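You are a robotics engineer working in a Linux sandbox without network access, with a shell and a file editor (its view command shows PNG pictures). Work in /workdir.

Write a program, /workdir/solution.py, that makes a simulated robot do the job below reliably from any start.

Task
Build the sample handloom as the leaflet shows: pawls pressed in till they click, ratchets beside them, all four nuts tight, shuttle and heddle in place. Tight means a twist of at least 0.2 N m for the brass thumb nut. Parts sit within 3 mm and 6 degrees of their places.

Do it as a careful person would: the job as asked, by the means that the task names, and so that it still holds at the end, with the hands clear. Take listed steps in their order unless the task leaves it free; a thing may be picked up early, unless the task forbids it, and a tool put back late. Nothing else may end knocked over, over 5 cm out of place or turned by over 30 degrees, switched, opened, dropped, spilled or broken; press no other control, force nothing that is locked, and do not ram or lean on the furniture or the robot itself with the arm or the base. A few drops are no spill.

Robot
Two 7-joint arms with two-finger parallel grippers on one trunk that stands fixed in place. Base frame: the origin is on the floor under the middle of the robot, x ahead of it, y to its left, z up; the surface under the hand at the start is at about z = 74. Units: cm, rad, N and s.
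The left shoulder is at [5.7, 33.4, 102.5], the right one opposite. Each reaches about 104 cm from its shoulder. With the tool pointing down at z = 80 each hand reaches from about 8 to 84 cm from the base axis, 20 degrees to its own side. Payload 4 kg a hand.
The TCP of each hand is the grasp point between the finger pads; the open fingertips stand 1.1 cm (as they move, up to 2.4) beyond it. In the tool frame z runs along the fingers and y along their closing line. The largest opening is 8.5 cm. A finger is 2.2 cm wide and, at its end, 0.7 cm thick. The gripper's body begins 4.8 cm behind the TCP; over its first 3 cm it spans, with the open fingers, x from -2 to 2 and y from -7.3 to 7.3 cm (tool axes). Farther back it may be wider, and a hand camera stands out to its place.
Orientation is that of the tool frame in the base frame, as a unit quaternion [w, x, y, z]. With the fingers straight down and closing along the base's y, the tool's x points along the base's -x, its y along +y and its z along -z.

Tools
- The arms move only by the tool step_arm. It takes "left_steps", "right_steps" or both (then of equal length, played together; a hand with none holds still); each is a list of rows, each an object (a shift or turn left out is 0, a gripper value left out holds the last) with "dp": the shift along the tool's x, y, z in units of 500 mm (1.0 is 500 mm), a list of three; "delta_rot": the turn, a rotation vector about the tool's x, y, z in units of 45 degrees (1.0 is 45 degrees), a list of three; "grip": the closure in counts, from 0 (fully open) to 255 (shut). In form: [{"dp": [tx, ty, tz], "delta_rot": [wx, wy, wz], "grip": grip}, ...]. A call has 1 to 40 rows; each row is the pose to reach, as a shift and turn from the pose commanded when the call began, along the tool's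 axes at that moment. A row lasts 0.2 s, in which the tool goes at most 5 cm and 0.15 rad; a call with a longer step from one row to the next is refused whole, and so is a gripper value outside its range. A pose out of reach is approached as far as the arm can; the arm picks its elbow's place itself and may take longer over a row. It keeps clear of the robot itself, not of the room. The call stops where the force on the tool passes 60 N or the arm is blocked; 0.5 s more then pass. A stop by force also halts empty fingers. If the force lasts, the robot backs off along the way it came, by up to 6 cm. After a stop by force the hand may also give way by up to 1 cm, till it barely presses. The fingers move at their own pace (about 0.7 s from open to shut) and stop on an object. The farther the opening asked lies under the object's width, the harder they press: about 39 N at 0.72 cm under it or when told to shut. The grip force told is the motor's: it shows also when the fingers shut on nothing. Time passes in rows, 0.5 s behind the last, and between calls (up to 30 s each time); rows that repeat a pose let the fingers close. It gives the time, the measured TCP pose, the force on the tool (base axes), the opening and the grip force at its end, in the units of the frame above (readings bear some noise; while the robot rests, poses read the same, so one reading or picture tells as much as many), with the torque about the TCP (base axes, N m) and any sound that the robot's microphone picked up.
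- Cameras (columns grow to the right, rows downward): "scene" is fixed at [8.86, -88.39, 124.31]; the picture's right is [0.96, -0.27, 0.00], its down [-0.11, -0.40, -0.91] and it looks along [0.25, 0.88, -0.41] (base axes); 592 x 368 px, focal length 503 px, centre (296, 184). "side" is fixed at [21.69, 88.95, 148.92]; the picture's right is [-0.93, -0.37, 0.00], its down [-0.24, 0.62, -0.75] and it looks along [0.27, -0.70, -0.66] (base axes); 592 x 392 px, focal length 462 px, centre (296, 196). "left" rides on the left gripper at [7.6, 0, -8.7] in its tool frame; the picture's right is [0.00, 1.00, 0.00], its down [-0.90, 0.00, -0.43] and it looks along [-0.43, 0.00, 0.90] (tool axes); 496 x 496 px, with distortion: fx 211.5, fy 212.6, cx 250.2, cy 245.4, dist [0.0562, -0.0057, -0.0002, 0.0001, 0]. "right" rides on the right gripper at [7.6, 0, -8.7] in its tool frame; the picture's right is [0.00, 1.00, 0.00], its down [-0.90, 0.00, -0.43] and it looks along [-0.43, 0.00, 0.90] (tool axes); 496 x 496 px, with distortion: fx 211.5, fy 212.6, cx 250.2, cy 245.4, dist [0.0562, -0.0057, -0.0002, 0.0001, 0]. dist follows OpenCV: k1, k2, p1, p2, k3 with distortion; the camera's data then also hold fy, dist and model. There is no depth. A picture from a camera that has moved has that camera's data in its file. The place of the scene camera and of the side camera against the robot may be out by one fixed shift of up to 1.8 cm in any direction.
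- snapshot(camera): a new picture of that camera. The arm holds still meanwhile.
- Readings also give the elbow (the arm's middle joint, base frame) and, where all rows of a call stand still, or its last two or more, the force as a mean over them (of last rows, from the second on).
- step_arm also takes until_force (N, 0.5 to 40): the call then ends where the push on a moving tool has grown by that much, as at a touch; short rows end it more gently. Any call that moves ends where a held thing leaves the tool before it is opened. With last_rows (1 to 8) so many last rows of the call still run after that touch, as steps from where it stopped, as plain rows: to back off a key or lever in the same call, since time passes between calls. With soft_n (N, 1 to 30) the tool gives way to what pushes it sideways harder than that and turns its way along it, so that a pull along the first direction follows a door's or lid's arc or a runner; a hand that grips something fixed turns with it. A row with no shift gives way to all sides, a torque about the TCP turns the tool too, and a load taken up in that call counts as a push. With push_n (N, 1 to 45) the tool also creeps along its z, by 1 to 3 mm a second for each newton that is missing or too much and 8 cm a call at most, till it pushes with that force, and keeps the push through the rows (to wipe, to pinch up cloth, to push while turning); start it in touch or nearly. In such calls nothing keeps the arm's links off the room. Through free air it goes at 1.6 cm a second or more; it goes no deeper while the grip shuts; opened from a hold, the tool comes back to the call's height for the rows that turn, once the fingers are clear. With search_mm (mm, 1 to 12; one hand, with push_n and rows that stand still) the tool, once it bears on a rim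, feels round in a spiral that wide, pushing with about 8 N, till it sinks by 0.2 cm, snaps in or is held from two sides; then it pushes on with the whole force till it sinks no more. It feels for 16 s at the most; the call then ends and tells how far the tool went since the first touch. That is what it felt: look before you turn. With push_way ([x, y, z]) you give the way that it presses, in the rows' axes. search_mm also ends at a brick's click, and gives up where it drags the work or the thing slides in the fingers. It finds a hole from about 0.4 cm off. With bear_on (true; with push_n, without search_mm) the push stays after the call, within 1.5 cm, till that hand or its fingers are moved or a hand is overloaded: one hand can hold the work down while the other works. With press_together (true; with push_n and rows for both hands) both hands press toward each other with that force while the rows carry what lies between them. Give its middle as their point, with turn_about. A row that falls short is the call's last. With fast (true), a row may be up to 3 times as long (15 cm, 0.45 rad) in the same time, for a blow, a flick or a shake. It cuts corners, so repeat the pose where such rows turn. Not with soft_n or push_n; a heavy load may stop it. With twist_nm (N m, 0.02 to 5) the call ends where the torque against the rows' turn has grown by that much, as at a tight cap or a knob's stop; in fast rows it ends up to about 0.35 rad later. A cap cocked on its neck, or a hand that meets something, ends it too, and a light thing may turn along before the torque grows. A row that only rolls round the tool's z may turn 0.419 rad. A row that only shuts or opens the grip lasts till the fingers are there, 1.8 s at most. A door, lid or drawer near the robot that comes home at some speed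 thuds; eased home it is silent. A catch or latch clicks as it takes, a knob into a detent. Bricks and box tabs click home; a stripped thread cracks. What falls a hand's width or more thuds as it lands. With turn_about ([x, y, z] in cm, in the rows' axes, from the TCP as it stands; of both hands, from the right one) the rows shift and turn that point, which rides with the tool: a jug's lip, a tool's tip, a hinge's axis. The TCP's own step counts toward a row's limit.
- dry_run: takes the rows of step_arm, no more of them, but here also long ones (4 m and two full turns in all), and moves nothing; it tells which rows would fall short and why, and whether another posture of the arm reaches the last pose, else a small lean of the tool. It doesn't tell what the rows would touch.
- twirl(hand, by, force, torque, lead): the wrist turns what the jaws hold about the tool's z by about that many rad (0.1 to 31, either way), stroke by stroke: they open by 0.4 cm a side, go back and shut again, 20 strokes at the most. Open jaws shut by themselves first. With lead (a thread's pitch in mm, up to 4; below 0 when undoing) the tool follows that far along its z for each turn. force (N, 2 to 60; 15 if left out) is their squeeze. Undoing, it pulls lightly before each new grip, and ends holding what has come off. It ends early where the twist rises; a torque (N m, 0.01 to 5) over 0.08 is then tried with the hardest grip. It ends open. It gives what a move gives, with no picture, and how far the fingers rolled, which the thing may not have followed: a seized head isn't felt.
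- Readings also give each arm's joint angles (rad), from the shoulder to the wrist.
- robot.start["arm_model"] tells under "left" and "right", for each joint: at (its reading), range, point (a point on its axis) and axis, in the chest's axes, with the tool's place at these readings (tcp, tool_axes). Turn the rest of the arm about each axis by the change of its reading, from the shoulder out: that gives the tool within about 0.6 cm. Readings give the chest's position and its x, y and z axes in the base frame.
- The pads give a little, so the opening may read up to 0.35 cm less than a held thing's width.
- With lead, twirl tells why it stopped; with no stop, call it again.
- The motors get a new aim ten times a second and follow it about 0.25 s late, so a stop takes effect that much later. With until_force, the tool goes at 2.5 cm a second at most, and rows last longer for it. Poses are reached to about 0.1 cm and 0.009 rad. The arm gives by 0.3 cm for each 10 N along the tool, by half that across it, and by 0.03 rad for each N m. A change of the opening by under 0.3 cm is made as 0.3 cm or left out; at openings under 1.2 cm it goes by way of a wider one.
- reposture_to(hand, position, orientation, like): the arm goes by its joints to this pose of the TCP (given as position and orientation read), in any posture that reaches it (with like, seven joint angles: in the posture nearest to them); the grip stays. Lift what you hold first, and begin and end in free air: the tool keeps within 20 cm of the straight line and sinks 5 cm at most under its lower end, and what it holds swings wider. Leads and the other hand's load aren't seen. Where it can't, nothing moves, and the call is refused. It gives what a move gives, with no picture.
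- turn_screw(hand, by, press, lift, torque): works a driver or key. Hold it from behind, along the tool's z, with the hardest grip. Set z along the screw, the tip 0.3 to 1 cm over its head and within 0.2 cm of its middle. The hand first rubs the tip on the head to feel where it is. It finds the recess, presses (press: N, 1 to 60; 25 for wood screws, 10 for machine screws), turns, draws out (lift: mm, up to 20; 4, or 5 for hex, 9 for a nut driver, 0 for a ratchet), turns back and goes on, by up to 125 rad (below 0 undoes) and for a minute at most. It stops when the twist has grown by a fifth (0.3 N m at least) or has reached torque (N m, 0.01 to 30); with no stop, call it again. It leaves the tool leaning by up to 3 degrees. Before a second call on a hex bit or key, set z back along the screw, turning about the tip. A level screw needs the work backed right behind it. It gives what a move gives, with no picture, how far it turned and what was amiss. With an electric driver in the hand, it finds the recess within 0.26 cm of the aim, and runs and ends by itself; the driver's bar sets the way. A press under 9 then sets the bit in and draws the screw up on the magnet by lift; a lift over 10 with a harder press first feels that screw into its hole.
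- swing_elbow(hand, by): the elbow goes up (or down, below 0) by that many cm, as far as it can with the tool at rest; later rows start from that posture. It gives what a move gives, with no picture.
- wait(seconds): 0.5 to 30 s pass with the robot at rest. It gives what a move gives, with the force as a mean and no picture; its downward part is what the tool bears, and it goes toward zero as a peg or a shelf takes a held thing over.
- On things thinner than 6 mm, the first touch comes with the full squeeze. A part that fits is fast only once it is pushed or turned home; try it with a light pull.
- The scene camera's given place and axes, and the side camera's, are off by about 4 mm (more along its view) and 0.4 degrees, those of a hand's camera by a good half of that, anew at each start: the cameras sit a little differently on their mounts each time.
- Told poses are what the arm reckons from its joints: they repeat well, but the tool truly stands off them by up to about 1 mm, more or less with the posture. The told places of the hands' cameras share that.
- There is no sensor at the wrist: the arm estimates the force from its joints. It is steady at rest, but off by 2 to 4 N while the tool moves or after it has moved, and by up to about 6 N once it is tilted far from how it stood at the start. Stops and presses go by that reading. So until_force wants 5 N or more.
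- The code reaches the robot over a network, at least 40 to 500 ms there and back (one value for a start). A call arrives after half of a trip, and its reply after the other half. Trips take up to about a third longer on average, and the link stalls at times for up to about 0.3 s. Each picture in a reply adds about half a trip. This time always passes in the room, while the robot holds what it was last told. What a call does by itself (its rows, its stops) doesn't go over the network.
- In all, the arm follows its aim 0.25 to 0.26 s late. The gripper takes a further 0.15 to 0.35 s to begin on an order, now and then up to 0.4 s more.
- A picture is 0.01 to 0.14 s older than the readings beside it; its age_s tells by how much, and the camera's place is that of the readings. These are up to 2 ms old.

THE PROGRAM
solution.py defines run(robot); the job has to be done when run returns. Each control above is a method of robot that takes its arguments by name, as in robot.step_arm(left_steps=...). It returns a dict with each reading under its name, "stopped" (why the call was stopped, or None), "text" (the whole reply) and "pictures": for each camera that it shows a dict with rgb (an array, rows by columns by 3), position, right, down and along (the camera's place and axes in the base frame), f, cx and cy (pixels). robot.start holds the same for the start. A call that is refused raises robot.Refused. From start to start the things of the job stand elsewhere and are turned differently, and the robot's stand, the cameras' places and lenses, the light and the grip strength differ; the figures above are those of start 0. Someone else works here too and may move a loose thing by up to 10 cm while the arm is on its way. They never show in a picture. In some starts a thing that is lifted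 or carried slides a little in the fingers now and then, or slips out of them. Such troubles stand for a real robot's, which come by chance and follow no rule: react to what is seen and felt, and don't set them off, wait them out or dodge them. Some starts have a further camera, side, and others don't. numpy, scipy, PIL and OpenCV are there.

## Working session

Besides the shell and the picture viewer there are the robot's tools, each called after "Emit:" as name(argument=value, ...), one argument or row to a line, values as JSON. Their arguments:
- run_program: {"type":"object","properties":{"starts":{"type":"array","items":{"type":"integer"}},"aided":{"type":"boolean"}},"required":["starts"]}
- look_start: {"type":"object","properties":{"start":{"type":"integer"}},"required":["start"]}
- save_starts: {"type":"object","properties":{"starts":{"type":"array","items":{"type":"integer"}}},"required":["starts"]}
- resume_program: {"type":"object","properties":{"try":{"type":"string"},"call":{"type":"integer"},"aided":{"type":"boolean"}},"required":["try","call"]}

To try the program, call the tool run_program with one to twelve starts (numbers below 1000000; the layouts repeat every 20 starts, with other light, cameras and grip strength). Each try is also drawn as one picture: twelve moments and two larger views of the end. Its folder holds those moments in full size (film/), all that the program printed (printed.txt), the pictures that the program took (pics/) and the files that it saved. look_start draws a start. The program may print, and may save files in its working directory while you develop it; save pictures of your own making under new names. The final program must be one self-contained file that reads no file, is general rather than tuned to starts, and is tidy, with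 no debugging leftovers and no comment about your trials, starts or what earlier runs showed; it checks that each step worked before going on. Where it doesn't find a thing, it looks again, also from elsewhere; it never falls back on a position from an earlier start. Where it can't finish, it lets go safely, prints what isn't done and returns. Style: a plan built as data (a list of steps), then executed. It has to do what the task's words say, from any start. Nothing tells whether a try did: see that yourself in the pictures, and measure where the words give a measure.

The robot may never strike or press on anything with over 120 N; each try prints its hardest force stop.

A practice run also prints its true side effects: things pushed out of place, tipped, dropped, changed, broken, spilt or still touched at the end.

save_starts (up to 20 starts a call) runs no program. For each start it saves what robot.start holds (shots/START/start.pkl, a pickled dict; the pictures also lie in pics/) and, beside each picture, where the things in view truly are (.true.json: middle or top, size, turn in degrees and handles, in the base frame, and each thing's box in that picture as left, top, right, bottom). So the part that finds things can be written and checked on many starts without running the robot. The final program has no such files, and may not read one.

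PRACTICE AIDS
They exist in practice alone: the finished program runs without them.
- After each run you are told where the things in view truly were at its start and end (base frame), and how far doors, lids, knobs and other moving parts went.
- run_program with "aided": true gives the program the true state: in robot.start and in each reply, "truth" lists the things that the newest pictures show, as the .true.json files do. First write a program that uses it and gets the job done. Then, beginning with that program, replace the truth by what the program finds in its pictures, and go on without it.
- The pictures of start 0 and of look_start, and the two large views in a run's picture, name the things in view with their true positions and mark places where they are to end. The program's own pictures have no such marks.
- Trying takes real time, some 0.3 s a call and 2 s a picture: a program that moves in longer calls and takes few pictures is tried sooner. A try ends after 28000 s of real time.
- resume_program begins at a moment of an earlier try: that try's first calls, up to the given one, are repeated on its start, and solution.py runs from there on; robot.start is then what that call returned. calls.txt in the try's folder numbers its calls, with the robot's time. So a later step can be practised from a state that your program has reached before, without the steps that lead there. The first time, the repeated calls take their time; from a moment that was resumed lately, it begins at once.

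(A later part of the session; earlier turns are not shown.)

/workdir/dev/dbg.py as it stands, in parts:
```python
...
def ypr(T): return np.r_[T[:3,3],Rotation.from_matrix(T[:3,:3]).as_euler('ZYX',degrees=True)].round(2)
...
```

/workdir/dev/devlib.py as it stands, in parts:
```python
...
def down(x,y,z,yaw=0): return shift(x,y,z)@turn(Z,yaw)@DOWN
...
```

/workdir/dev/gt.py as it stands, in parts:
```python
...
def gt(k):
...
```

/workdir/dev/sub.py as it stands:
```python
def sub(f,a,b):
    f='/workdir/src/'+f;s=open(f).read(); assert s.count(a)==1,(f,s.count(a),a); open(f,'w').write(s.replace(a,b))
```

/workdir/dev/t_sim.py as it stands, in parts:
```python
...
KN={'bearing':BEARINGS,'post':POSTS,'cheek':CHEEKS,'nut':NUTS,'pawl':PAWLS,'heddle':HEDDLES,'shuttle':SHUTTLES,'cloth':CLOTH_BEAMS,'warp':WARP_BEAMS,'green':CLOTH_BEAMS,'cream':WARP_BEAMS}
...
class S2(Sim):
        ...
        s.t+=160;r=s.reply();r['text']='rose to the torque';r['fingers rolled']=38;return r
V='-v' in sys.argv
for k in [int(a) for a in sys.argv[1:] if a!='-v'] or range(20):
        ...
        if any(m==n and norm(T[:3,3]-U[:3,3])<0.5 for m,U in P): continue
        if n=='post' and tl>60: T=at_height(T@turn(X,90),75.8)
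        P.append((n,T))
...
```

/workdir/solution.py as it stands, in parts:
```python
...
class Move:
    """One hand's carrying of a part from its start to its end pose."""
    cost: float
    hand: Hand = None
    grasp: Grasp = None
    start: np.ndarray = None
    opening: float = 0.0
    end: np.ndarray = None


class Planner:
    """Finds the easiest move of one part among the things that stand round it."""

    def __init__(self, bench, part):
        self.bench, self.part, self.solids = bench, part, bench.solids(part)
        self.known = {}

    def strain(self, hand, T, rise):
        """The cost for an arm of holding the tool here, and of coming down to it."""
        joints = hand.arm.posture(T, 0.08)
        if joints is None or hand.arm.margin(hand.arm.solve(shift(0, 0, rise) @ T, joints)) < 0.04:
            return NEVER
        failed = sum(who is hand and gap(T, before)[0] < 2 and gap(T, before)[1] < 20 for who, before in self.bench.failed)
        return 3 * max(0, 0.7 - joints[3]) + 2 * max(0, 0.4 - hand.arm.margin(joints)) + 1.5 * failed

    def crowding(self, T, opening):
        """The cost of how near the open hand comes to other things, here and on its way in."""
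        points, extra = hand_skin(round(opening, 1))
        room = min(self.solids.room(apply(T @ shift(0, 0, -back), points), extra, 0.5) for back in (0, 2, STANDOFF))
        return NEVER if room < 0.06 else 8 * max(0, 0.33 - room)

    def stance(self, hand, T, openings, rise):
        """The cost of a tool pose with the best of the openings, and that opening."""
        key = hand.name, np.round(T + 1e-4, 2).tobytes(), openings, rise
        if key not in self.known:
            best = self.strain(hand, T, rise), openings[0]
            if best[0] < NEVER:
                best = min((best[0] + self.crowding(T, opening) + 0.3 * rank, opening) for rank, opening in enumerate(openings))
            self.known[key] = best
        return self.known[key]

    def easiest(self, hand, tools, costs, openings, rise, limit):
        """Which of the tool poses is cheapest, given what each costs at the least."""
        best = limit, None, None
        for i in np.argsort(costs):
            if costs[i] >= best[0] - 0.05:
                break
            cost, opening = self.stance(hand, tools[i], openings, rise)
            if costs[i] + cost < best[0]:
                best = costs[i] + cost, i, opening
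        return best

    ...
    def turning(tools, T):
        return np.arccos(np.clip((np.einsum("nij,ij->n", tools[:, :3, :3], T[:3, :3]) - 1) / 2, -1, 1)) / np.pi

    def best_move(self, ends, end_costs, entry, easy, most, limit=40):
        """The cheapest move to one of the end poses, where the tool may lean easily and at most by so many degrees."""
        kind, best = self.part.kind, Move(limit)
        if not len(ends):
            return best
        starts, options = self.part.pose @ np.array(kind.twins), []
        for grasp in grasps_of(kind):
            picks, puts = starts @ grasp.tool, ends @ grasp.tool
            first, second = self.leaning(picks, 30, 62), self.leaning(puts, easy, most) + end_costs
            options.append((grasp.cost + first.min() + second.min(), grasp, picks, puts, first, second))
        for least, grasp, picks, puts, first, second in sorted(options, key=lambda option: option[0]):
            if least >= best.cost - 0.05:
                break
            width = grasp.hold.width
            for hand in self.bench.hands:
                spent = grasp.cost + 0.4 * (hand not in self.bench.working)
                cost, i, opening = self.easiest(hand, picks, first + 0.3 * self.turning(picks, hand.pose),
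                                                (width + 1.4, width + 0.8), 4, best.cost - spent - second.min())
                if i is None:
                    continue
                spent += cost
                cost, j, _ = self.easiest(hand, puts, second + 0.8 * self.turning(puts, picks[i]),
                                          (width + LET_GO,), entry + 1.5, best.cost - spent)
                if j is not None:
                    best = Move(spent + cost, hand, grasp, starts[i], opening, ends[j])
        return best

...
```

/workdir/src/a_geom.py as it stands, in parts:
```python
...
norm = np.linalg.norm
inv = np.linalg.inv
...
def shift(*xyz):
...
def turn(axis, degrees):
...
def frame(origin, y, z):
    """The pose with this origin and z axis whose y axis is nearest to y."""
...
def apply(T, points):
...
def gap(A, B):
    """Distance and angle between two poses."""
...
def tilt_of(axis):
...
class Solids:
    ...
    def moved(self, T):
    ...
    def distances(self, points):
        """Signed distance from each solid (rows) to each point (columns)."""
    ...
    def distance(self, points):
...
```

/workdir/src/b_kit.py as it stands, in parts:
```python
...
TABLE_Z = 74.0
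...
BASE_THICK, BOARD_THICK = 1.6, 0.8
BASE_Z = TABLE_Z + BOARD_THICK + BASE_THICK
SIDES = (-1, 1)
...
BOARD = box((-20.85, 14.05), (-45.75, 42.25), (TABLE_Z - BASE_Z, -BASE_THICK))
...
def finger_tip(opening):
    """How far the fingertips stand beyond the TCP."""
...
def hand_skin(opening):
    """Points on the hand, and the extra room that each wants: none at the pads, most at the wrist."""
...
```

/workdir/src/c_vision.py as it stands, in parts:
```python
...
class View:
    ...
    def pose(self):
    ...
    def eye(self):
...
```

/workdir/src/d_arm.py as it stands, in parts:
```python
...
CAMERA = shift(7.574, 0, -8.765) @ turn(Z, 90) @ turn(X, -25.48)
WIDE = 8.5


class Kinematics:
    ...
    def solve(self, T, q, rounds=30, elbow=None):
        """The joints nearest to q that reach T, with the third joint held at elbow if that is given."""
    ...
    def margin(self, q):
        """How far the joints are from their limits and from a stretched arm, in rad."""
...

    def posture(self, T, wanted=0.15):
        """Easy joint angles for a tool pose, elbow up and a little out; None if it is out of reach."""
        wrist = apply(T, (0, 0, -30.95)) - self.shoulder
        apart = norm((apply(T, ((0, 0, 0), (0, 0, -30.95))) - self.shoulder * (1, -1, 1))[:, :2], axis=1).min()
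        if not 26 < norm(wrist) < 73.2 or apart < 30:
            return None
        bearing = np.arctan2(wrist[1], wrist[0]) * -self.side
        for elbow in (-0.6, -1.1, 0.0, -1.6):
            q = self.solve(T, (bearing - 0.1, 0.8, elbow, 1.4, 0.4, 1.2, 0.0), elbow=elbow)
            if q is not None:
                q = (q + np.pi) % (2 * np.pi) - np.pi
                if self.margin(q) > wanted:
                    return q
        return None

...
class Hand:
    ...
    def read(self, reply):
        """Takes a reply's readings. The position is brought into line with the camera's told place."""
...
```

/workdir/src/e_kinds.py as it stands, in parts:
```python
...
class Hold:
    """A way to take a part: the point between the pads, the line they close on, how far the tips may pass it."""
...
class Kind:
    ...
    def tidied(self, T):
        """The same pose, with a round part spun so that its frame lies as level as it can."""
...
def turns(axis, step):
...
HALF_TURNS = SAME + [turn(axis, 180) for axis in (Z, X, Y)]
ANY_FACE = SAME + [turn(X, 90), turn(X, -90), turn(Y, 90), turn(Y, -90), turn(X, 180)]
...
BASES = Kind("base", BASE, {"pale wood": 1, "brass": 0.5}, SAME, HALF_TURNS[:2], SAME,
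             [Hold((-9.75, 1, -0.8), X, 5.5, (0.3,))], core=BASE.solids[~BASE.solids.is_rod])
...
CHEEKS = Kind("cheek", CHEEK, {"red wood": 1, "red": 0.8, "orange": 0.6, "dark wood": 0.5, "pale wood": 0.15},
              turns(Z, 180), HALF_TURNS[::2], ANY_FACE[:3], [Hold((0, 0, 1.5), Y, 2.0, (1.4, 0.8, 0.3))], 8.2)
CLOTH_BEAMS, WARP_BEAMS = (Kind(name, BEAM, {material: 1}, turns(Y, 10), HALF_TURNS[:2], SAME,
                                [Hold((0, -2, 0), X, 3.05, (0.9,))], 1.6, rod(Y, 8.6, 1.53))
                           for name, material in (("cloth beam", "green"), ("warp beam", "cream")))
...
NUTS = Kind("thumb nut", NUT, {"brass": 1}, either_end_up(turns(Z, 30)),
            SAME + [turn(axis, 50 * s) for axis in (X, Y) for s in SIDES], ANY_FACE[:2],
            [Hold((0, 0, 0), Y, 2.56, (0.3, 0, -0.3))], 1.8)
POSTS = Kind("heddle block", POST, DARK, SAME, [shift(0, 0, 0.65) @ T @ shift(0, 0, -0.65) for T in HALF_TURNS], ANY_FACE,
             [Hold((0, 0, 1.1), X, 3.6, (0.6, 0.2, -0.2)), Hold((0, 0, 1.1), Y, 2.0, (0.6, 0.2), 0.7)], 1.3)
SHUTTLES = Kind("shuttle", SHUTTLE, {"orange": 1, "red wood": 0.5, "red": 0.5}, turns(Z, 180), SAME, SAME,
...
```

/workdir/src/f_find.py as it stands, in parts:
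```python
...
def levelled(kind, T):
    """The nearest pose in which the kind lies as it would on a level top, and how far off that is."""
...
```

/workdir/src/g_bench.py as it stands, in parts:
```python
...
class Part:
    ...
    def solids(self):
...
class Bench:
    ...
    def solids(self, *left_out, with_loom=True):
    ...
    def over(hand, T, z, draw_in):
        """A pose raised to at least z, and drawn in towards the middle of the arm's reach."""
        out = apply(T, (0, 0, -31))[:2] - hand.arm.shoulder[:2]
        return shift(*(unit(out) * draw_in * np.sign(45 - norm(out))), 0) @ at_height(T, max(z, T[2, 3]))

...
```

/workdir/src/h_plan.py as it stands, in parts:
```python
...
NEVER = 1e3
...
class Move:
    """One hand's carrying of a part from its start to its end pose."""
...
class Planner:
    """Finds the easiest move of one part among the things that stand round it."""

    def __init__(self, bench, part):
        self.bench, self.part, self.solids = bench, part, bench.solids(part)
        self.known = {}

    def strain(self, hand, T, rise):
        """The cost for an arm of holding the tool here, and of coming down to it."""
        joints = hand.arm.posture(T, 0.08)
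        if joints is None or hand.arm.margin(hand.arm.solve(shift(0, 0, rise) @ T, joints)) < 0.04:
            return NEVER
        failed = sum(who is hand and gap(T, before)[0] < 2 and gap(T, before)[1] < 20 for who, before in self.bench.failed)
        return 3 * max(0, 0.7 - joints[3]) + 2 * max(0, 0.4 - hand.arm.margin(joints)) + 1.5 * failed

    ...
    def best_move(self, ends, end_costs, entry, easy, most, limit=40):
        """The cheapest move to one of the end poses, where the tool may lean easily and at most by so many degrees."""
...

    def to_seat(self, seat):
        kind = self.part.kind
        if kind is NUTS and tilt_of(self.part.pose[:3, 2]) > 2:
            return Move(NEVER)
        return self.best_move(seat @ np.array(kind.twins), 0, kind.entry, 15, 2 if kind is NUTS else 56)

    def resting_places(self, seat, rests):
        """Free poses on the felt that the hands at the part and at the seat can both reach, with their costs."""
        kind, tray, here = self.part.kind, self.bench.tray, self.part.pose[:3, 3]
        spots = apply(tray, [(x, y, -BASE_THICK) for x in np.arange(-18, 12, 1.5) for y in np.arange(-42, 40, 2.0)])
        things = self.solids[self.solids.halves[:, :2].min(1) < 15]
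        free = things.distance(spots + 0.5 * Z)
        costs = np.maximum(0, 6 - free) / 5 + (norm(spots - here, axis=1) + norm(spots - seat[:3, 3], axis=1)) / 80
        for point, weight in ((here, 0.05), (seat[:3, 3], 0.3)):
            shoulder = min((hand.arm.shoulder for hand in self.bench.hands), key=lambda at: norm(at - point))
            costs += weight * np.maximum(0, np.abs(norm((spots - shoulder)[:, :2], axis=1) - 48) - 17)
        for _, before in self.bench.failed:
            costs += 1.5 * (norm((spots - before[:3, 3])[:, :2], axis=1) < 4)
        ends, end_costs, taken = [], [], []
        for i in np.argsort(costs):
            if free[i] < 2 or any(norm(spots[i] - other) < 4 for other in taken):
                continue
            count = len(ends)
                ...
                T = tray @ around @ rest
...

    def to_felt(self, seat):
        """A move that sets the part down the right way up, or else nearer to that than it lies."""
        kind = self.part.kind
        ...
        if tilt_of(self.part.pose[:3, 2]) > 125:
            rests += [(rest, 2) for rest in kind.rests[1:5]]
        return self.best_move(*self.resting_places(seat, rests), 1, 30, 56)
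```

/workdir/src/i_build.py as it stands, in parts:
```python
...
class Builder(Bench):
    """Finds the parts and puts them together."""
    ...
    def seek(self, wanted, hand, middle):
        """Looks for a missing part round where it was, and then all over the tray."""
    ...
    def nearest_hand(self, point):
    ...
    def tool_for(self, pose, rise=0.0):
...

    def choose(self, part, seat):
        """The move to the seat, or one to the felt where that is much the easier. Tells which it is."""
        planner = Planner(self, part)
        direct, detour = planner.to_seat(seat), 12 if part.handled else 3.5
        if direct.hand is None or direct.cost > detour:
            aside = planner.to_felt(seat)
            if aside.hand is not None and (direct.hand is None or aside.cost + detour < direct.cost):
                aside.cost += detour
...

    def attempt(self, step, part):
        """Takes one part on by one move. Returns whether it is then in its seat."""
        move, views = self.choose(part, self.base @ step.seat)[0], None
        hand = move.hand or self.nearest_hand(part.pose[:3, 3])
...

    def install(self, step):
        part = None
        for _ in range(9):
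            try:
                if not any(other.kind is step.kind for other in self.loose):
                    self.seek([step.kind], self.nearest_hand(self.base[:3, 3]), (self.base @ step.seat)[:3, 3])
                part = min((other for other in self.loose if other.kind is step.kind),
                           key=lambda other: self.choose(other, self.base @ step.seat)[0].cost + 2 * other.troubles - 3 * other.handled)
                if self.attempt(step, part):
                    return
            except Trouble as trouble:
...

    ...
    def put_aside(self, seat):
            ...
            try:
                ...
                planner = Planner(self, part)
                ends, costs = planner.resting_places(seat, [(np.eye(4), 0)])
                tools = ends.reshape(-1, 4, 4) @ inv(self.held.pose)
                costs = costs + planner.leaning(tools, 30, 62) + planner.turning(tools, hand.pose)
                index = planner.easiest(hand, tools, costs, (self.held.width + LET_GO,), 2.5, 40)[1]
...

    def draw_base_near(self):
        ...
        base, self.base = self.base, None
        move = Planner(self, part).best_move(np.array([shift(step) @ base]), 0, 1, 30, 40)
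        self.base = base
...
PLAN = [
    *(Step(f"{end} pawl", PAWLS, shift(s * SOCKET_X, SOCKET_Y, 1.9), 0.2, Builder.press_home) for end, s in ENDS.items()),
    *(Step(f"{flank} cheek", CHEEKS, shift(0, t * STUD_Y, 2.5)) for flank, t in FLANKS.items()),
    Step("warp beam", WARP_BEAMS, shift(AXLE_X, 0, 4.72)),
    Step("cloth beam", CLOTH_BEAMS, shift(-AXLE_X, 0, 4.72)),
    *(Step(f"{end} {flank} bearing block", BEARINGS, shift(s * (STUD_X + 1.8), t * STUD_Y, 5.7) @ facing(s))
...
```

View /workdir/v/a.png

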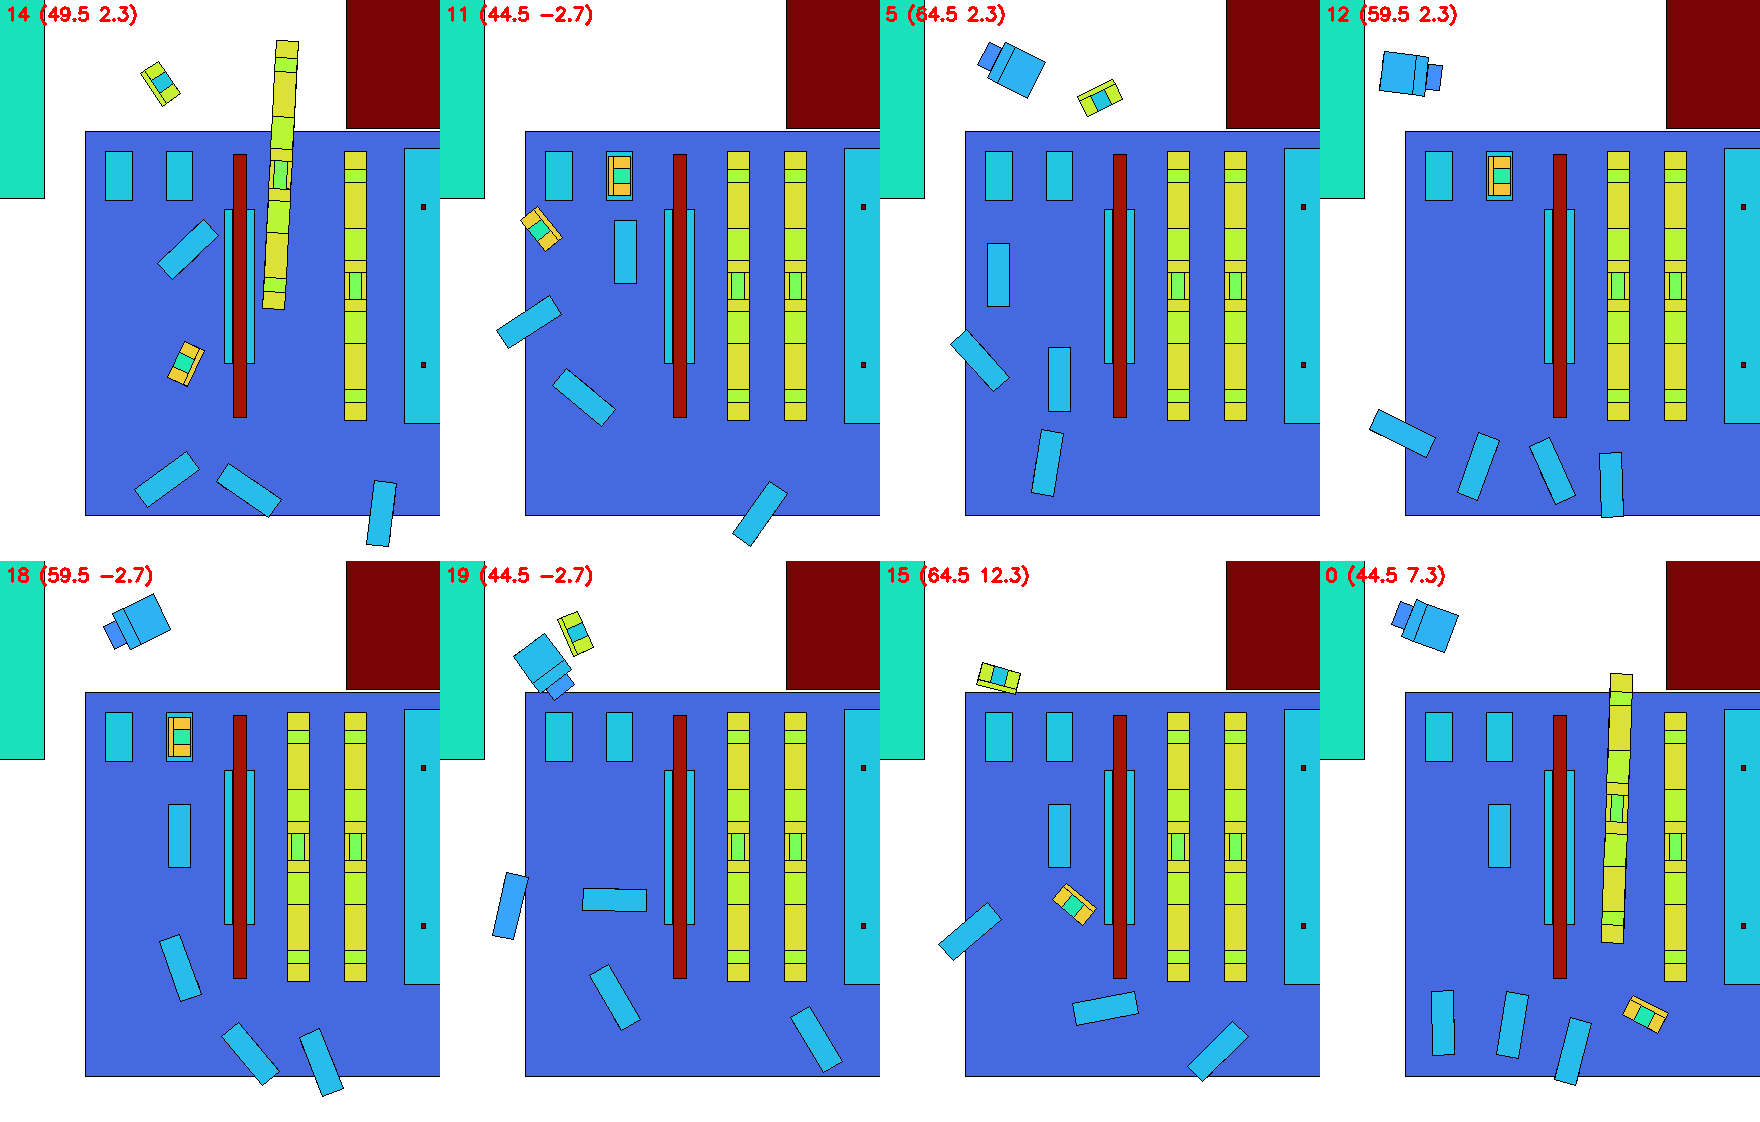

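```bash
cd /workdir; python3 - <<'EOF'
exec(open('dev/sub.py').read())
sub('e_kinds.py',"turns(Z, 180), HALF_TURNS[::2], ANY_FACE[:3], [Hold((0, 0, 1.5), Y, 2.0, (1.4, 0.8, 0.3))], 8.2)",
"""turns(Z, 180), HALF_TURNS[::2], ANY_FACE[:3],
              [Hold((0, 0, 1.5), Y, 2.0, (1.4, 0.8, 0.3)), Hold((4.6, 0, 0.5), Y, 2.0, (1.2,), 3),
               Hold((7.3, 0, 0.5), Y, 2.0, (1.2,), 6), Hold((0, 0, 0), Z, 5.0, (0.6,), 4)], 8.2)""")
sub('e_kinds.py',"[Hold((0, 0, 1.1), X, 3.6, (0.6, 0.2, -0.2)), Hold((0, 0, 1.1), Y, 2.0, (0.6, 0.2), 0.7)], 1.3)",
"""[Hold((0, 0, 1.1), X, 3.6, (0.6, 0.2, -0.2)), Hold((0, 0, 1.1), Y, 2.0, (0.6, 0.2), 0.7),
              Hold((0, 0, -0.2), X, 3.6, (0.6, 0.2), 1), Hold((0, 0, 0), Z, 5.4, (0.6, 0.2), 2)], 1.3)""")
sub('h_plan.py',"""        if joints is None or hand.arm.margin(hand.arm.solve(shift(0, 0, rise) @ T, joints)) < 0.04:
""","""        if joints is None or hand.arm.posture(shift(0, 0, rise + 0.5) @ T, 0.08) is None:
""")
sub('h_plan.py','''        """A move that sets the part down the right way up, or else nearer to that than it lies."""''','''        """A move that sets the part down the right way up, or else nearer to that or easier to reach."""''')
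sub('h_plan.py',"""            rests += [(rest, 2) for rest in kind.rests[1:5]]
""","""            rests += [(rest, 2) for rest in kind.rests[1:5]]
        elif tilt_of(self.part.pose[:3, 2]) > 55 and not self.part.handled:
            rests += [(levelled(kind, shift(-self.part.pose[:3, 3]) @ self.part.pose)[0], 5)]
""")
sub('h_plan.py',"""    def __init__(self, bench, part):
        self.bench, self.part, self.solids = bench, part, bench.solids(part)
""","""    def __init__(self, bench, part, *ignored):
        self.bench, self.part, self.solids = bench, part, bench.solids(part, *ignored)
""")
sub('h_plan.py',"""    def to_seat(self, seat):
""","""    def can_take(self):
        return self.best_move(self.part.pose[None], 0, 0, 30, 62).hand is not None

    def to_seat(self, seat):
""")
sub('i_build.py',"""    def choose(self, part, seat):
        \"\"\"The move to the seat, or one to the felt where that is much the easier. Tells which it is.\"\"\"
        planner = Planner(self, part)
        direct, detour = planner.to_seat(seat), 12 if part.handled else 3.5
        if direct.hand is None or direct.cost > detour:
            aside = planner.to_felt(seat)
""","""    def choose(self, part, step):
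        \"\"\"The move to the seat, or one to the felt where that is much the easier. Tells which it is.\"\"\"
        planner, seat = Planner(self, part), self.base @ step.seat
        if not planner.can_take():
            return Move(NEVER), False
        if part.kind is not step.kind:
            return planner.to_felt(shift(part.pose[:3, 3]), keep_off=9), False
        direct, detour = planner.to_seat(seat), 12 if part.handled else 3.5
        if direct.hand is None or direct.cost > detour:
            aside = planner.to_felt(seat)
""")
sub('h_plan.py',"def to_felt(self, seat):","def to_felt(self, seat, keep_off=0):")
sub('h_plan.py',"self.resting_places(seat, rests), 1, 30, 56)","self.resting_places(seat, rests, keep_off), 1, 30, 56)")
sub('h_plan.py',"def resting_places(self, seat, rests):","def resting_places(self, seat, rests, keep_off=0):")
sub('h_plan.py',"if free[i] < 2 or any(","if free[i] < 2 or norm(spots[i] - here) < keep_off or any(")
s=open('src/i_build.py').read()
s=s.replace("self.choose(part, self.base @ step.seat)","self.choose(part, step)")
open('src/i_build.py','w').write(s)
sub('i_build.py',"""    def install(self, step):
        part = None
        for _ in range(9):
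            try:
                if not any(other.kind is step.kind for other in self.loose):
                    self.seek([step.kind], self.nearest_hand(self.base[:3, 3]), (self.base @ step.seat)[:3, 3])
                part = min((other for other in self.loose if other.kind is step.kind),
                           key=lambda other: self.choose(other, self.base @ step.seat)[0].cost + 2 * other.troubles - 3 * other.handled)
                if self.attempt(step, part):
""","""    def next_part(self, step):
        \"\"\"The easiest part for the step or, where they are all hemmed in, one that stands in the way.\"\"\"
        if not any(part.kind is step.kind for part in self.loose):
            self.seek([step.kind], self.nearest_hand(self.base[:3, 3]), (self.base @ step.seat)[:3, 3])
        parts = [part for part in self.loose if part.kind is step.kind]
        costs = [self.choose(part, step)[0].cost + 2 * part.troubles - 3 * part.handled for part in parts]
        if min(costs) > 15:
            for part, other in itertools.product(parts, self.loose):
                if (other.kind.small and other.kind is not step.kind and gap(part.pose, other.pose)[0] < 14
                        and not Planner(self, part).can_take() and Planner(self, part, other).can_take()
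                        and self.choose(other, step)[0].hand is not None):
                    return other
        return parts[np.argmin(costs)]

    def install(self, step):
        part = None
        for _ in range(9):
            try:
                part = self.next_part(step)
                if self.attempt(step, part):
""")
EOF
sed -i "s/if n=='post' and tl>60: T=at_height(T@turn(X,90),75.8)/if n=='post' and tl>60: T=T@turn(X,90)/" dev/t_sim.py
export OMP_NUM_THREADS=1; timeout 500 python3 dev/t_sim.py 14 11 5 > /tmp/a.txt 2>&1 & timeout 500 python3 dev/t_sim.py 12 18 19 8 > /tmp/b.txt 2>&1; wait; cat /tmp/a.txt /tmp/b.txt | cut -c1-400
```

```text
14 [49.5  2.3] t1346 cpu22 {'rep': 2, 'pic': 115, 'short': 0} bp:L0.1 fp:L0.1 lc:L0.1 rc:L3.1 wb:L0.5 cb:L0.7 blbb:L1.4 flbb:L0.7 brbb:L2.4 frbb:L5.0 bln:R0.4 fln:R0.0 brn:R0.1 frn:R0.1 lhb:L0.2 rhb:L0.2 s:R0.5 h:L0.5 []
11 [44.5 -2.7] t1353 cpu54 {'rep': 0, 'pic': 119, 'short': 0} bp:L0.5 fp:R0.5 lc:R0.1 rc:R1.8 wb:R0.5 cb:R0.5 blbb:L0.6 flbb:L0.9 brbb:L3.0 frbb:L*0.1 frbb:L3.3 bln:R0.0 fln:R0.1 brn:R0.2 frn:R0.7 lhb:R0.2 rhb:L0.2 s:R0.5 h:L0.5 []
5 [64.5  2.3] t1398 cpu136 {'rep': 0, 'pic': 139, 'short': 0} bp:R0.2 fp:R0.1 lc:L0.1 rc:L3.5 wb:L2.2 cb:R0.5 blbb:L0.5 flbb:L0.5 brbb:L3.4 frbb:L3.1 bln:R*3.6 bln:L0.7 fln:R0.6 brn:R1.2 ['front right nut: no hand can take the thumb nut as it lies', 'front right nut: no hand can take the thumb nut as it lies', 'front right nut: no hand can take the thumb nut as it lies', 'front right nut: no hand 
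12 [59.5  2.3] t1205 cpu240 {'rep': 0, 'pic': 134, 'short': 0} bp:R0.1 fp:R0.1 lc:L0.1 rc:L1.8 wb:L1.2 cb:R0.5 blbb:L0.4 flbb:L0.8 brbb:R2.3 frbb:L3.1 bln:R*3.5 bln:L0.4 fln:R0.1 ['back right nut: no hand can take the thumb nut as it lies', 'back right nut: no hand can take the thumb nut as it lies', 'back right nut: no hand can take the thumb nut as it lies', 'back right nut: no hand can take the
18 [59.5 -2.7] t1487 cpu90 {'rep': 0, 'pic': 152, 'short': 0} bp:R0.1 fp:R0.1 lc:L0.1 rc:R2.9 wb:R0.9 cb:R0.5 blbb:L0.4 flbb:L0.7 brbb:L*5.7 brbb:R3.3 frbb:L3.9 bln:R*3.5 bln:L0.4 fln:R0.0 brn:R0.1 frn:R0.1 lhb:L0.1 rhb:L*10.3 ['right heddle block: no hand can take the heddle block as it lies', 'right heddle block: no hand can take the heddle block as it lies', 'right heddle block: no hand can tak
```

```bash
cd /workdir; pkill -f t_sim; cat > src/h_plan.py <<'EOF'


# ---------------------------------------------------------------- choosing grasps

STANDOFF = 4.0
LET_GO = 0.8
NEVER = 1e3


@dataclass(eq=False)
class Grasp:
    """The tool's pose in a held part's frame, and the poses from which closing the fingers leads to it."""
    hold: Hold
    tool: np.ndarray
    approaches: np.ndarray
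    cost: float


@functools.lru_cache(None)
def grasps_of(kind):
    """All grasps of a kind in which only the pads meet it."""
    out = []
    for hold in kind.holds:
        points, extra = hand_skin(round(hold.width + LET_GO, 1))
        pivot = shift(0, 0, finger_tip(hold.width) - 0.7)
        for side, around, (rank, bite) in itertools.product(SIDES, turns(hold.axis, 15), enumerate(hold.bites)):
            way = around[:3, :3] @ np.roll(hold.axis, 1)
            tool = frame(hold.point + way * (bite - finger_tip(hold.width)), side * hold.axis, way)
            if kind.shape.solids.room(apply(tool, points), extra) > 0.15:
                askew = [tool @ pivot @ turn(X, 10 * s) @ inv(pivot) for s in SIDES if kind is not BASES]
                askew = [T for T in askew if kind.shape.solids.room(apply(T, points), extra) > 0.08]
                out.append(Grasp(hold, tool, np.array([tool] + askew), hold.cost + 0.4 * rank))
    return out


@dataclass
class Move:
    """One hand's carrying of a part from its start to its end pose."""
    cost: float
    hand: Hand = None
    grasp: Grasp = None
    start: np.ndarray = None
    approach: np.ndarray = None
    opening: float = 0.0
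    end: np.ndarray = None


def leaning(tools, easy, most):
    """The cost of each tool pose's lean from straight down."""
    lean = np.degrees(np.arccos(np.clip(-tools[:, 2, 2], -1, 1)))
    return np.where(lean < most, (lean / easy) ** 1.5, NEVER)


def turning(tools, T):
    """The turn from T to each tool pose, in half turns."""
    return np.arccos(np.clip((np.einsum("nij,ij->n", tools[:, :3, :3], T[:3, :3]) - 1) / 2, -1, 1)) / np.pi


class Planner:
    """Finds the easiest move of one part among the things that stand round it."""

    def __init__(self, bench, part, *ignored):
        self.bench, self.part, self.ignored = bench, part, ignored
        self.solids = bench.solids(part, *ignored)
        self.known = {}

    def strain(self, hand, T, rise):
        """The cost for an arm of holding the tool here, and of coming down to it."""
        joints = hand.arm.posture(T, 0.08)
        if joints is None or hand.arm.posture(shift(0, 0, rise + 0.5) @ T, 0.08) is None:
            return NEVER
        failed = sum(who is hand and gap(T, before)[0] < 2 and gap(T, before)[1] < 20 for who, before in self.bench.failed)
        return 3 * max(0, 0.7 - joints[3]) + 2 * max(0, 0.4 - hand.arm.margin(joints)) + 1.5 * failed

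    def crowding(self, T, opening):
        """The cost of how near the open hand comes to other things, here and on its way in."""
        points, extra = hand_skin(round(opening, 1))
        room = self.solids.room(apply(T, points[::7]), extra[::7], 0.5)
        for back in (0, 2, STANDOFF):
            if room < 0.06:
                break
            room = min(room, self.solids.room(apply(T @ shift(0, 0, -back), points), extra, 0.5))
        return NEVER if room < 0.06 else 8 * max(0, 0.33 - room)

    def stance(self, hand, T, openings, rise):
        """The cost of a tool pose with the best of the openings, and that opening."""
        if not hand.arm.spans(T):
            return NEVER, None
        key = np.round(T + 1e-4, 2).tobytes(), openings, rise
        if key not in self.known:
            self.known[key] = min((self.crowding(T, opening) + 0.3 * rank, opening) for rank, opening in enumerate(openings))
        cost, opening = self.known[key]
        if cost < NEVER and (hand, key) not in self.known:
            self.known[hand, key] = cost + self.strain(hand, T, rise)
        return self.known.get((hand, key), NEVER), opening

    def easiest(self, hand, tools, costs, openings, rise, limit):
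        """Which of the tool poses is cheapest, given what each costs at the least."""
        best = limit, None, None
        for i in np.argsort(costs):
            if costs[i] >= best[0] - 0.05:
                break
            cost, opening = self.stance(hand, tools[i], openings, rise)
            if costs[i] + cost < best[0]:
                best = costs[i] + cost, i, opening
        return best

    def best_move(self, ends=None, end_costs=0, entry=0, easy=30, most=56, limit=25):
        """The cheapest move to one of the end poses, where the tool may lean easily and at most by so many degrees.

        Without end poses, the cheapest way just to take the part.
        """
        kind, best = self.part.kind, Move(limit)
        if ends is not None and not len(ends):
            return best
        starts, options = self.part.pose @ np.array(kind.twins), []
        for grasp in grasps_of(kind):
            picks = (starts[None] @ grasp.approaches[:, None]).reshape(-1, 4, 4)
            first = leaning(picks, 30, 62) + 1.5 * (np.arange(len(picks)) >= len(starts))
            second = np.zeros(1) if ends is None else leaning(ends @ grasp.tool, easy, most) + end_costs
            options.append((grasp.cost + first.min() + second.min(), grasp, picks, first, second))
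        for least, grasp, picks, first, second in sorted(options, key=lambda option: option[0]):
            if least >= best.cost - 0.05:
                break
            width = grasp.hold.width
            for hand in self.bench.hands:
                spent = grasp.cost + 0.4 * (hand not in self.bench.working)
                cost, i, opening = self.easiest(hand, picks, first + 0.3 * turning(picks, hand.pose),
                                                (width + 1.4, width + 0.8), STANDOFF, best.cost - spent - second.min())
                if i is None:
                    continue
                way, twin = divmod(i, len(starts))
                move = Move(spent + cost, hand, grasp, starts[twin], grasp.approaches[way], opening)
                if ends is not None:
                    puts = ends @ grasp.tool
                    cost, j, _ = self.easiest(hand, puts, second + 0.8 * turning(puts, picks[i]),
                                              (width + LET_GO,), entry + 1.5, best.cost - move.cost)
                    if j is None:
                        continue
                    move.cost, move.end = move.cost + cost, ends[j]
                best = move
        return best

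    def can_take(self):
        return self.best_move().hand is not None

    def to_seat(self, seat, limit=25):
        kind = self.part.kind
        if kind is NUTS and tilt_of(self.part.pose[:3, 2]) > 2:
            return Move(NEVER)
        return self.best_move(seat @ np.array(kind.twins), 0, kind.entry, 15, 2 if kind is NUTS else 56, limit)

    def resting_places(self, bound_for, rests, keep_off=0):
        """Free poses on the felt that the hands at the part and at its goal can both reach, with their costs."""
        kind, tray, here = self.part.kind, self.bench.tray, self.part.pose[:3, 3]
        spots = apply(tray, [(x, y, -BASE_THICK) for x in np.arange(-18, 12, 1.5) for y in np.arange(-42, 40, 2.0)])
        things = self.solids[self.solids.halves[:, :2].min(1) < 15]
        free = things.distance(spots + 0.5 * Z)
        costs = np.maximum(0, 6 - free) / 5 + (norm(spots - here, axis=1) + norm(spots - bound_for, axis=1)) / 80
        for point, weight in ((here, 0.05), (bound_for, 0.3)):
            shoulder = min((hand.arm.shoulder for hand in self.bench.hands), key=lambda at: norm(at - point))
            costs += weight * np.maximum(0, np.abs(norm((spots - shoulder)[:, :2], axis=1) - 48) - 17)
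        for _, before in self.bench.failed:
            costs += 1.5 * (norm((spots - before[:3, 3])[:, :2], axis=1) < 4)
        ends, end_costs, taken = [], [], []
        for i in np.argsort(costs):
            if free[i] < 2 or norm(spots[i] - here) < keep_off or any(norm(spots[i] - other) < 5 for other in taken):
                continue
            count = len(ends)
            for around, (rest, cost) in itertools.product(turns(Z, 30), rests):
                T = tray @ around @ rest
                T[:3, 3] = spots[i] - Z * (kind.shape.skin @ T[2, :3]).min()
                skin = apply(T, kind.shape.skin)
                if things.room(skin) > 1 and BOARD.moved(tray).distance(skin * (1, 1, 0) + Z * (TABLE_Z + 0.4)).max() < -0.39:
                    ends.append(T)
                    end_costs.append(costs[i] + cost)
            if len(ends) > count:
                taken.append(spots[i])
            if len(taken) == 7:
                break
        return np.array(ends), np.array(end_costs) - min(end_costs, default=0)

    def to_felt(self, seat):
        """A move that sets the part down the right way up, or else so that a next move can do that."""
        kind, tilt = self.part.kind, tilt_of(self.part.pose[:3, 2])
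        rests = [(np.eye(4), 0)]
        if kind is NUTS:
            rests += [(turn(Y, angle), abs(angle) / 15) for angle in (-30, -15, 15, 30)]
        elif tilt > 125:
            rests += [(rest, 2) for rest in kind.rests[1:5]]
        elif tilt > 55 and not self.part.handled:
            rests += [(levelled(kind, shift(-self.part.pose[:3, 3]) @ self.part.pose)[0], 5)]
        ends, costs = self.resting_places(seat[:3, 3], rests)
        best = Move(NEVER)
        for _ in range(5):
            move = self.best_move(ends, costs, 1)
            if move.hand is None or move.cost >= best.cost:
                break
            onward = Planner(self.bench, Part(kind, kind.tidied(levelled(kind, move.end)[0]), True), self.part, *self.ignored)
            after = onward.to_seat(seat, 10)
            if after.hand is None and tilt_of(onward.part.pose[:3, 2]) > 55:
                after = onward.to_felt(seat)
            move.cost += after.cost
            best = min(best, move, key=lambda option: option.cost)
            if after.cost < 4:
                break
            costs = costs + [3 * (gap(end, move.end)[0] < 3) + 9 * (max(gap(end, move.end)) < 3) for end in ends]
        return best

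    def out_of_the_way(self):
        return self.best_move(*self.resting_places(self.part.pose[:3, 3], [(np.eye(4), 0)], 9), 1)
EOF
python3 - <<'EOF'
exec(open('dev/sub.py').read())
sub('d_arm.py','''    def posture(self, T, wanted=0.15):
        """Easy joint angles for a tool pose, elbow up and a little out; None if it is out of reach."""
        wrist = apply(T, (0, 0, -30.95)) - self.shoulder
        apart = norm((apply(T, ((0, 0, 0), (0, 0, -30.95))) - self.shoulder * (1, -1, 1))[:, :2], axis=1).min()
        if not 26 < norm(wrist) < 73.2 or apart < 30:
            return None
''','''    def spans(self, T):
        """Whether the arm is long enough for a tool pose, and the hand then clear of the other shoulder."""
        ends = apply(T, (WRIST_POINT, (0, 0, 0)))
        apart = norm((ends - self.shoulder * (1, -1, 1))[:, :2], axis=1).min()
        return 26 < norm(ends[0] - self.shoulder) < 73.2 and apart > 30

    def posture(self, T, wanted=0.15):
        """Easy joint angles for a tool pose, elbow up and a little out; None if it is out of reach."""
        if not self.spans(T):
            return None
        wrist = apply(T, WRIST_POINT) - self.shoulder
''')
sub('d_arm.py',"WIDE = 8.5\n","WRIST_POINT = (0, 0, -30.95)\nWIDE = 8.5\n")
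sub('g_bench.py',"apply(T, (0, 0, -31))","apply(T, WRIST_POINT)")
sub('i_build.py',"""            return planner.to_felt(shift(part.pose[:3, 3]), keep_off=9), False
        direct, detour = planner.to_seat(seat), 12 if part.handled else 3.5
        if direct.hand is None or direct.cost > detour:
""","""            return planner.out_of_the_way(), False
        direct, detour = planner.to_seat(seat), 12 if part.handled else 2.5
        if direct.hand is None or direct.cost > detour + 1.5:
""")
sub('i_build.py',"""planner.resting_places(seat, [(np.eye(4), 0)])""","""planner.resting_places(seat[:3, 3], [(np.eye(4), 0)])""")
sub('i_build.py',"planner.leaning(tools, 30, 62) + planner.turning(tools, hand.pose)","leaning(tools, 30, 62) + turning(tools, hand.pose)")
sub('i_build.py',"best_move(np.array([shift(step) @ base]), 0, 1, 30, 40)","best_move(np.array([shift(step) @ base]), most=40)")
EOF
export OMP_NUM_THREADS=1; timeout 400 python3 dev/t_sim.py 5 19 > /tmp/a.txt 2>&1 & timeout 400 python3 dev/t_sim.py 12 18 > /tmp/b.txt 2>&1; wait; cat /tmp/a.txt /tmp/b.txt | cut -c1-400
```

```text
5 [64.5  2.3] t1445 cpu33 {'rep': 0, 'pic': 148, 'short': 0} bp:R0.2 fp:R0.1 lc:L0.1 rc:L3.5 wb:L2.2 cb:R0.5 blbb:L0.5 flbb:L0.5 brbb:L3.4 frbb:L3.1 bln:R*3.2 bln:L0.7 fln:R0.6 brn:R0.8 frn:R0.4 lhb:L1.8 rhb:L*16.9 ['right heddle block: no hand can take the heddle block as it lies', 'right heddle block: no hand can take the heddle block as it lies', 'right heddle block: no hand can take the heddle
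19 [44.5 -2.7] t1526 cpu44 {'rep': 1, 'pic': 145, 'short': 0} bp:L0.5 fp:R0.5 lc:R0.1 rc:R1.8 wb:R0.5 cb:R0.5 blbb:L0.8 flbb:L1.4 brbb:L2.9 frbb:L2.4 bln:R0.0 fln:R0.4 brn:R1.2 frn:R1.5 lhb:L0.2 ['right heddle block: no hand can take the heddle block as it lies', 'right heddle block: no hand can take the heddle block as it lies', 'right heddle block: no hand can take the heddle block as it lies', 
12 [59.5  2.3] t1449 cpu30 {'rep': 0, 'pic': 148, 'short': 0} bp:R0.1 fp:R0.1 lc:L0.1 rc:L1.8 wb:L1.2 cb:R0.5 blbb:L0.4 flbb:L0.8 brbb:R2.3 frbb:L3.1 bln:R*2.9 bln:L0.4 fln:R0.1 brn:R0.1 frn:R2.2 lhb:L0.1 rhb:L*17.9 ['right heddle block: no hand can take the heddle block as it lies', 'right heddle block: no hand can take the heddle block as it lies', 'right heddle block: no hand can take the heddl
18 [59.5 -2.7] t1635 cpu61 {'rep': 0, 'pic': 149, 'short': 0} bp:R0.1 fp:R0.1 lc:L0.1 rc:R2.9 wb:R0.9 cb:R0.5 blbb:L0.4 flbb:L0.7 brbb:L5.8 frbb:L3.9 bln:R*2.9 bln:L0.4 fln:R0.0 brn:R0.1 frn:R0.1 lhb:L0.1 ['right heddle block: no hand can take the heddle block as it lies', 'right heddle block: no hand can take the heddle block as it lies', 'right heddle block: no hand can take the heddle block as 
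```

```bash
cd /workdir; python3 - <<'EOF'
s=open('dev/t_sim.py').read()
s=s.replace("V='-v' in sys.argv","Builder.lower=lambda s,pose,f:s.holder.move(s.tool_for(pose),0.3)\nV='-v' in sys.argv")
open('dev/t_sim.py','w').write(s)
EOF
cat > /tmp/t1.py <<'EOF'
exec(open('/workdir/dev/t_sim.py').read().split("V='-v'")[0])
for k in (18,19):
    R=S2(k);G=gt(k)
    C=np.mean([T[:3,3] for n,_,T,_ in G if n=='pawl'],0)+(17,9.8,0);B=shift(C[0],C[1],BASE_Z)
    b=Builder(R);b.base=B;b.tray=B.copy();b.built=[Part(s.kind,s.seat) for s in PLAN[:15]]
    b.loose=[Part(KN[n],T@turn(X,90) if n=='post' else T) for n,_,T,tl in G if n in('heddle','shuttle') or n=='post' and tl>60]
    p=[p for p in b.loose if p.kind is POSTS][0];pl=Planner(b,p);seat=B@PLAN[15].seat
    t=time.time();m=pl.best_move();print(k,ypr(p.pose),'take',m.cost,m.hand and (m.hand.name,m.grasp.hold,ypr(m.start@m.approach)),time.time()-t)
    for rests in ([(np.eye(4),0)],[(levelled(POSTS,shift(-p.pose[:3,3])@p.pose)[0],0)]):
        e,c=pl.resting_places(seat[:3,3],rests);print(len(e),np.unique(e[:,:3,3].round(1),axis=0).tolist(),np.unique(c.round(1)))
        t=time.time();m=pl.best_move(e,c,1);print(m.cost,m.hand and (m.hand.name,m.grasp.hold,ypr(m.start@m.approach),ypr(m.end)),time.time()-t)
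        if m.hand:
            on=Planner(b,Part(POSTS,m.end,True),p);a=on.to_seat(seat);print('  seat',a.cost);a=on.to_felt(seat);print('  felt',a.cost)
EOF
python3 /tmp/t1.py
```

```text
18 [79.7 35.  75.  26.   0.  90. ] take 1.0788900171173892 ('left', Hold(point=(0, 0, 1.1), axis=array([1., 0., 0.]), width=3.6, bites=(0.6, 0.2, -0.2), cost=0.0), array([ 79.99,  34.41,  76.66, 116.  ,  15.  , 180.  ])) 0.7332170009613037
84 [[41.5, -2.7, 77.5], [41.5, 3.3, 77.5], [41.5, 13.3, 77.5], [41.5, 21.3, 77.5], [46.0, 17.3, 77.5], [58.0, -6.7, 77.5], [59.5, -0.7, 77.5]] [0.  0.2 0.3 0.4]
25 None 0.017353534698486328
48 [[41.5, -2.7, 75.8], [41.5, 3.3, 75.8], [41.5, 13.3, 75.8], [41.5, 21.3, 75.8], [46.0, 17.3, 75.8], [58.0, -6.7, 75.8], [59.5, -0.7, 75.8]] [0.  0.2 0.3 0.4]
2.023902339869465 ('left', Hold(point=(0, 0, 1.1), axis=array([1., 0., 0.]), width=3.6, bites=(0.6, 0.2, -0.2), cost=0.0), array([ 79.94,  34.5 ,  77.04, -64.  , -15.  , 180.  ]), array([59.5, -0.7, 75.8, 56. ,  0. , 90. ])) 0.49067091941833496
  seat 25
  felt 1000.0
19 [ 60.7  37.6  75.2 127.    0.   90. ] take 0.06190179230882289 ('left', Hold(point=(0, 0, 1.1), axis=array([1., 0., 0.]), width=3.6, bites=(0.6, 0.2, -0.2), cost=0.0), array([  61.58,   38.26,   76.92, -143.  ,    0.  , -180.  ])) 0.01581740379333496
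84 [[26.5, -0.7, 77.5], [26.5, 5.3, 77.5], [34.0, 17.3, 77.5], [40.0, 17.3, 77.5], [44.5, -0.7, 77.5], [46.0, -6.7, 77.5], [46.0, 17.3, 77.5]] [0.  0.1 0.3]
25 None 0.01695704460144043
66 [[26.5, -0.7, 75.8], [26.5, 5.3, 75.8], [34.0, 17.3, 75.8], [40.0, 17.3, 75.8], [44.5, -0.7, 75.8], [46.0, -6.7, 75.8], [46.0, 17.3, 75.8]] [0.  0.1 0.3]
0.06190179230882289 ('left', Hold(point=(0, 0, 1.1), axis=array([1., 0., 0.]), width=3.6, bites=(0.6, 0.2, -0.2), cost=0.0), array([  61.58,   38.26,   76.92, -143.  ,    0.  , -180.  ]), array([ 44.5,  -0.7,  75.8, 127. ,   0. ,  90. ])) 0.025344371795654297
  seat 25
  felt 1000.0
```

```bash
cd /workdir; cat >> /tmp/t1.py <<'EOF'
for g in grasps_of(POSTS):
    T=p.pose@g.tool;l1=tilt_of(-T[:3,2]);l2=tilt_of(-g.tool[:3,2])
    if l1<62 and l2<56:
        pts,ex=hand_skin(round(g.hold.width+0.8,1));d=pl.solids.distances(apply(T,pts))-ex;i,j=np.unravel_index(d.argmin(),d.shape)
        print(g.hold.point,g.hold.width,round(l1),round(l2),round(d.min(),2),pts[j].round(1),apply(T,pts[j]).round(1),pl.solids.halves[i],pl.strain(b.hands[0],T,4))
EOF
python3 /tmp/t1.py | tail -n +15
```

```text
(0, 0, 1.1) 3.6 45 45 -2.29 [ 8.9 -1.8 -7.8] [70.9 47.6 75.6] [10.5 11.   1.8] 1000.0
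(0, 0, 1.1) 3.6 45 45 -2.43 [10.3 -1.8 -7.8] [71.9 48.3 74.9] [10.5 11.   1.8] 1000.0
(0, 0, 1.1) 3.6 45 45 -2.26 [10.3 -1.8 -7.8] [72.1 48.5 75.2] [10.5 11.   1.8] 1000.0
(0, 0, 1.1) 3.6 60 30 -3.86 [10.3 -1.8 -7.8] [71.2 47.8 71. ] [ 90.  120.    4.8] 1000.0
(0, 0, 1.1) 3.6 60 30 -3.66 [10.3 -1.8 -7.8] [71.5 48.  71.2] [ 90.  120.    4.8] 1000.0
(0, 0, 1.1) 3.6 60 30 -3.46 [10.3 -1.8 -7.8] [71.7 48.2 71.4] [ 90.  120.    4.8] 1000.0
(0, 0, 1.1) 3.6 45 45 -0.36 [-2.   3.5 -2. ] [62.7 43.5 76.5] [10.5 11.   1.8] 1000.0
(0, 0, 1.1) 3.6 45 45 -0.38 [-2.   3.5 -2. ] [62.9 43.7 76.8] [10.5 11.   1.8] 1000.0
(0, 0, 1.1) 3.6 45 45 -0.17 [-2.   3.  -1.9] [63.4 43.3 76.9] [10.5 11.   1.8] 1000.0
(0, 0, 1.1) 3.6 60 30 -2.41 [-6.   0.7 -9.2] [71.1 46.4 75.5] [10.5 11.   1.8] 1000.0
(0, 0, 1.1) 3.6 60 30 -2.56 [-6.   0.7 -8. ] [70.5 45.9 75.1] [10.5 11.   1.8] 1000.0
(0, 0, 1.1) 3.6 60 30 -2.64 [-6.   0.7 -8. ] [70.8 46.1 75.3] [10.5 11.   1.8] 1000.0
(0, 0, -0.2) 3.6 45 45 -2.33 [10.3 -1.8 -9.1] [71.4 47.9 75.6] [10.5 11.   1.8] 1000.0
(0, 0, -0.2) 3.6 45 45 -2.43 [10.3 -1.8 -7.8] [70.9 47.5 74.9] [10.5 11.   1.8] 1000.0
(0, 0, -0.2) 3.6 60 30 -3.86 [10.3 -1.8 -7.8] [70.2 47.  71. ] [ 90.  120.    4.8] 1000.0
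(0, 0, -0.2) 3.6 60 30 -3.66 [10.3 -1.8 -7.8] [70.4 47.2 71.2] [ 90.  120.    4.8] 1000.0
(0, 0, -0.2) 3.6 45 45 -0.07 [-6.  -0.7 -8. ] [69.9 43.6 77.8] [10.5 11.   1.8] 1000.0
(0, 0, -0.2) 3.6 45 45 -0.06 [-1.4  4.4 -1.9] [61.  43.3 77.1] [10.5 11.   1.8] 1000.0
(0, 0, -0.2) 3.6 60 30 -2.41 [-6.   0.7 -9.2] [70.1 45.6 75.5] [10.5 11.   1.8] 1000.0
(0, 0, -0.2) 3.6 60 30 -2.56 [-6.   0.7 -8. ] [69.5 45.1 75.1] [10.5 11.   1.8] 1000.0
```

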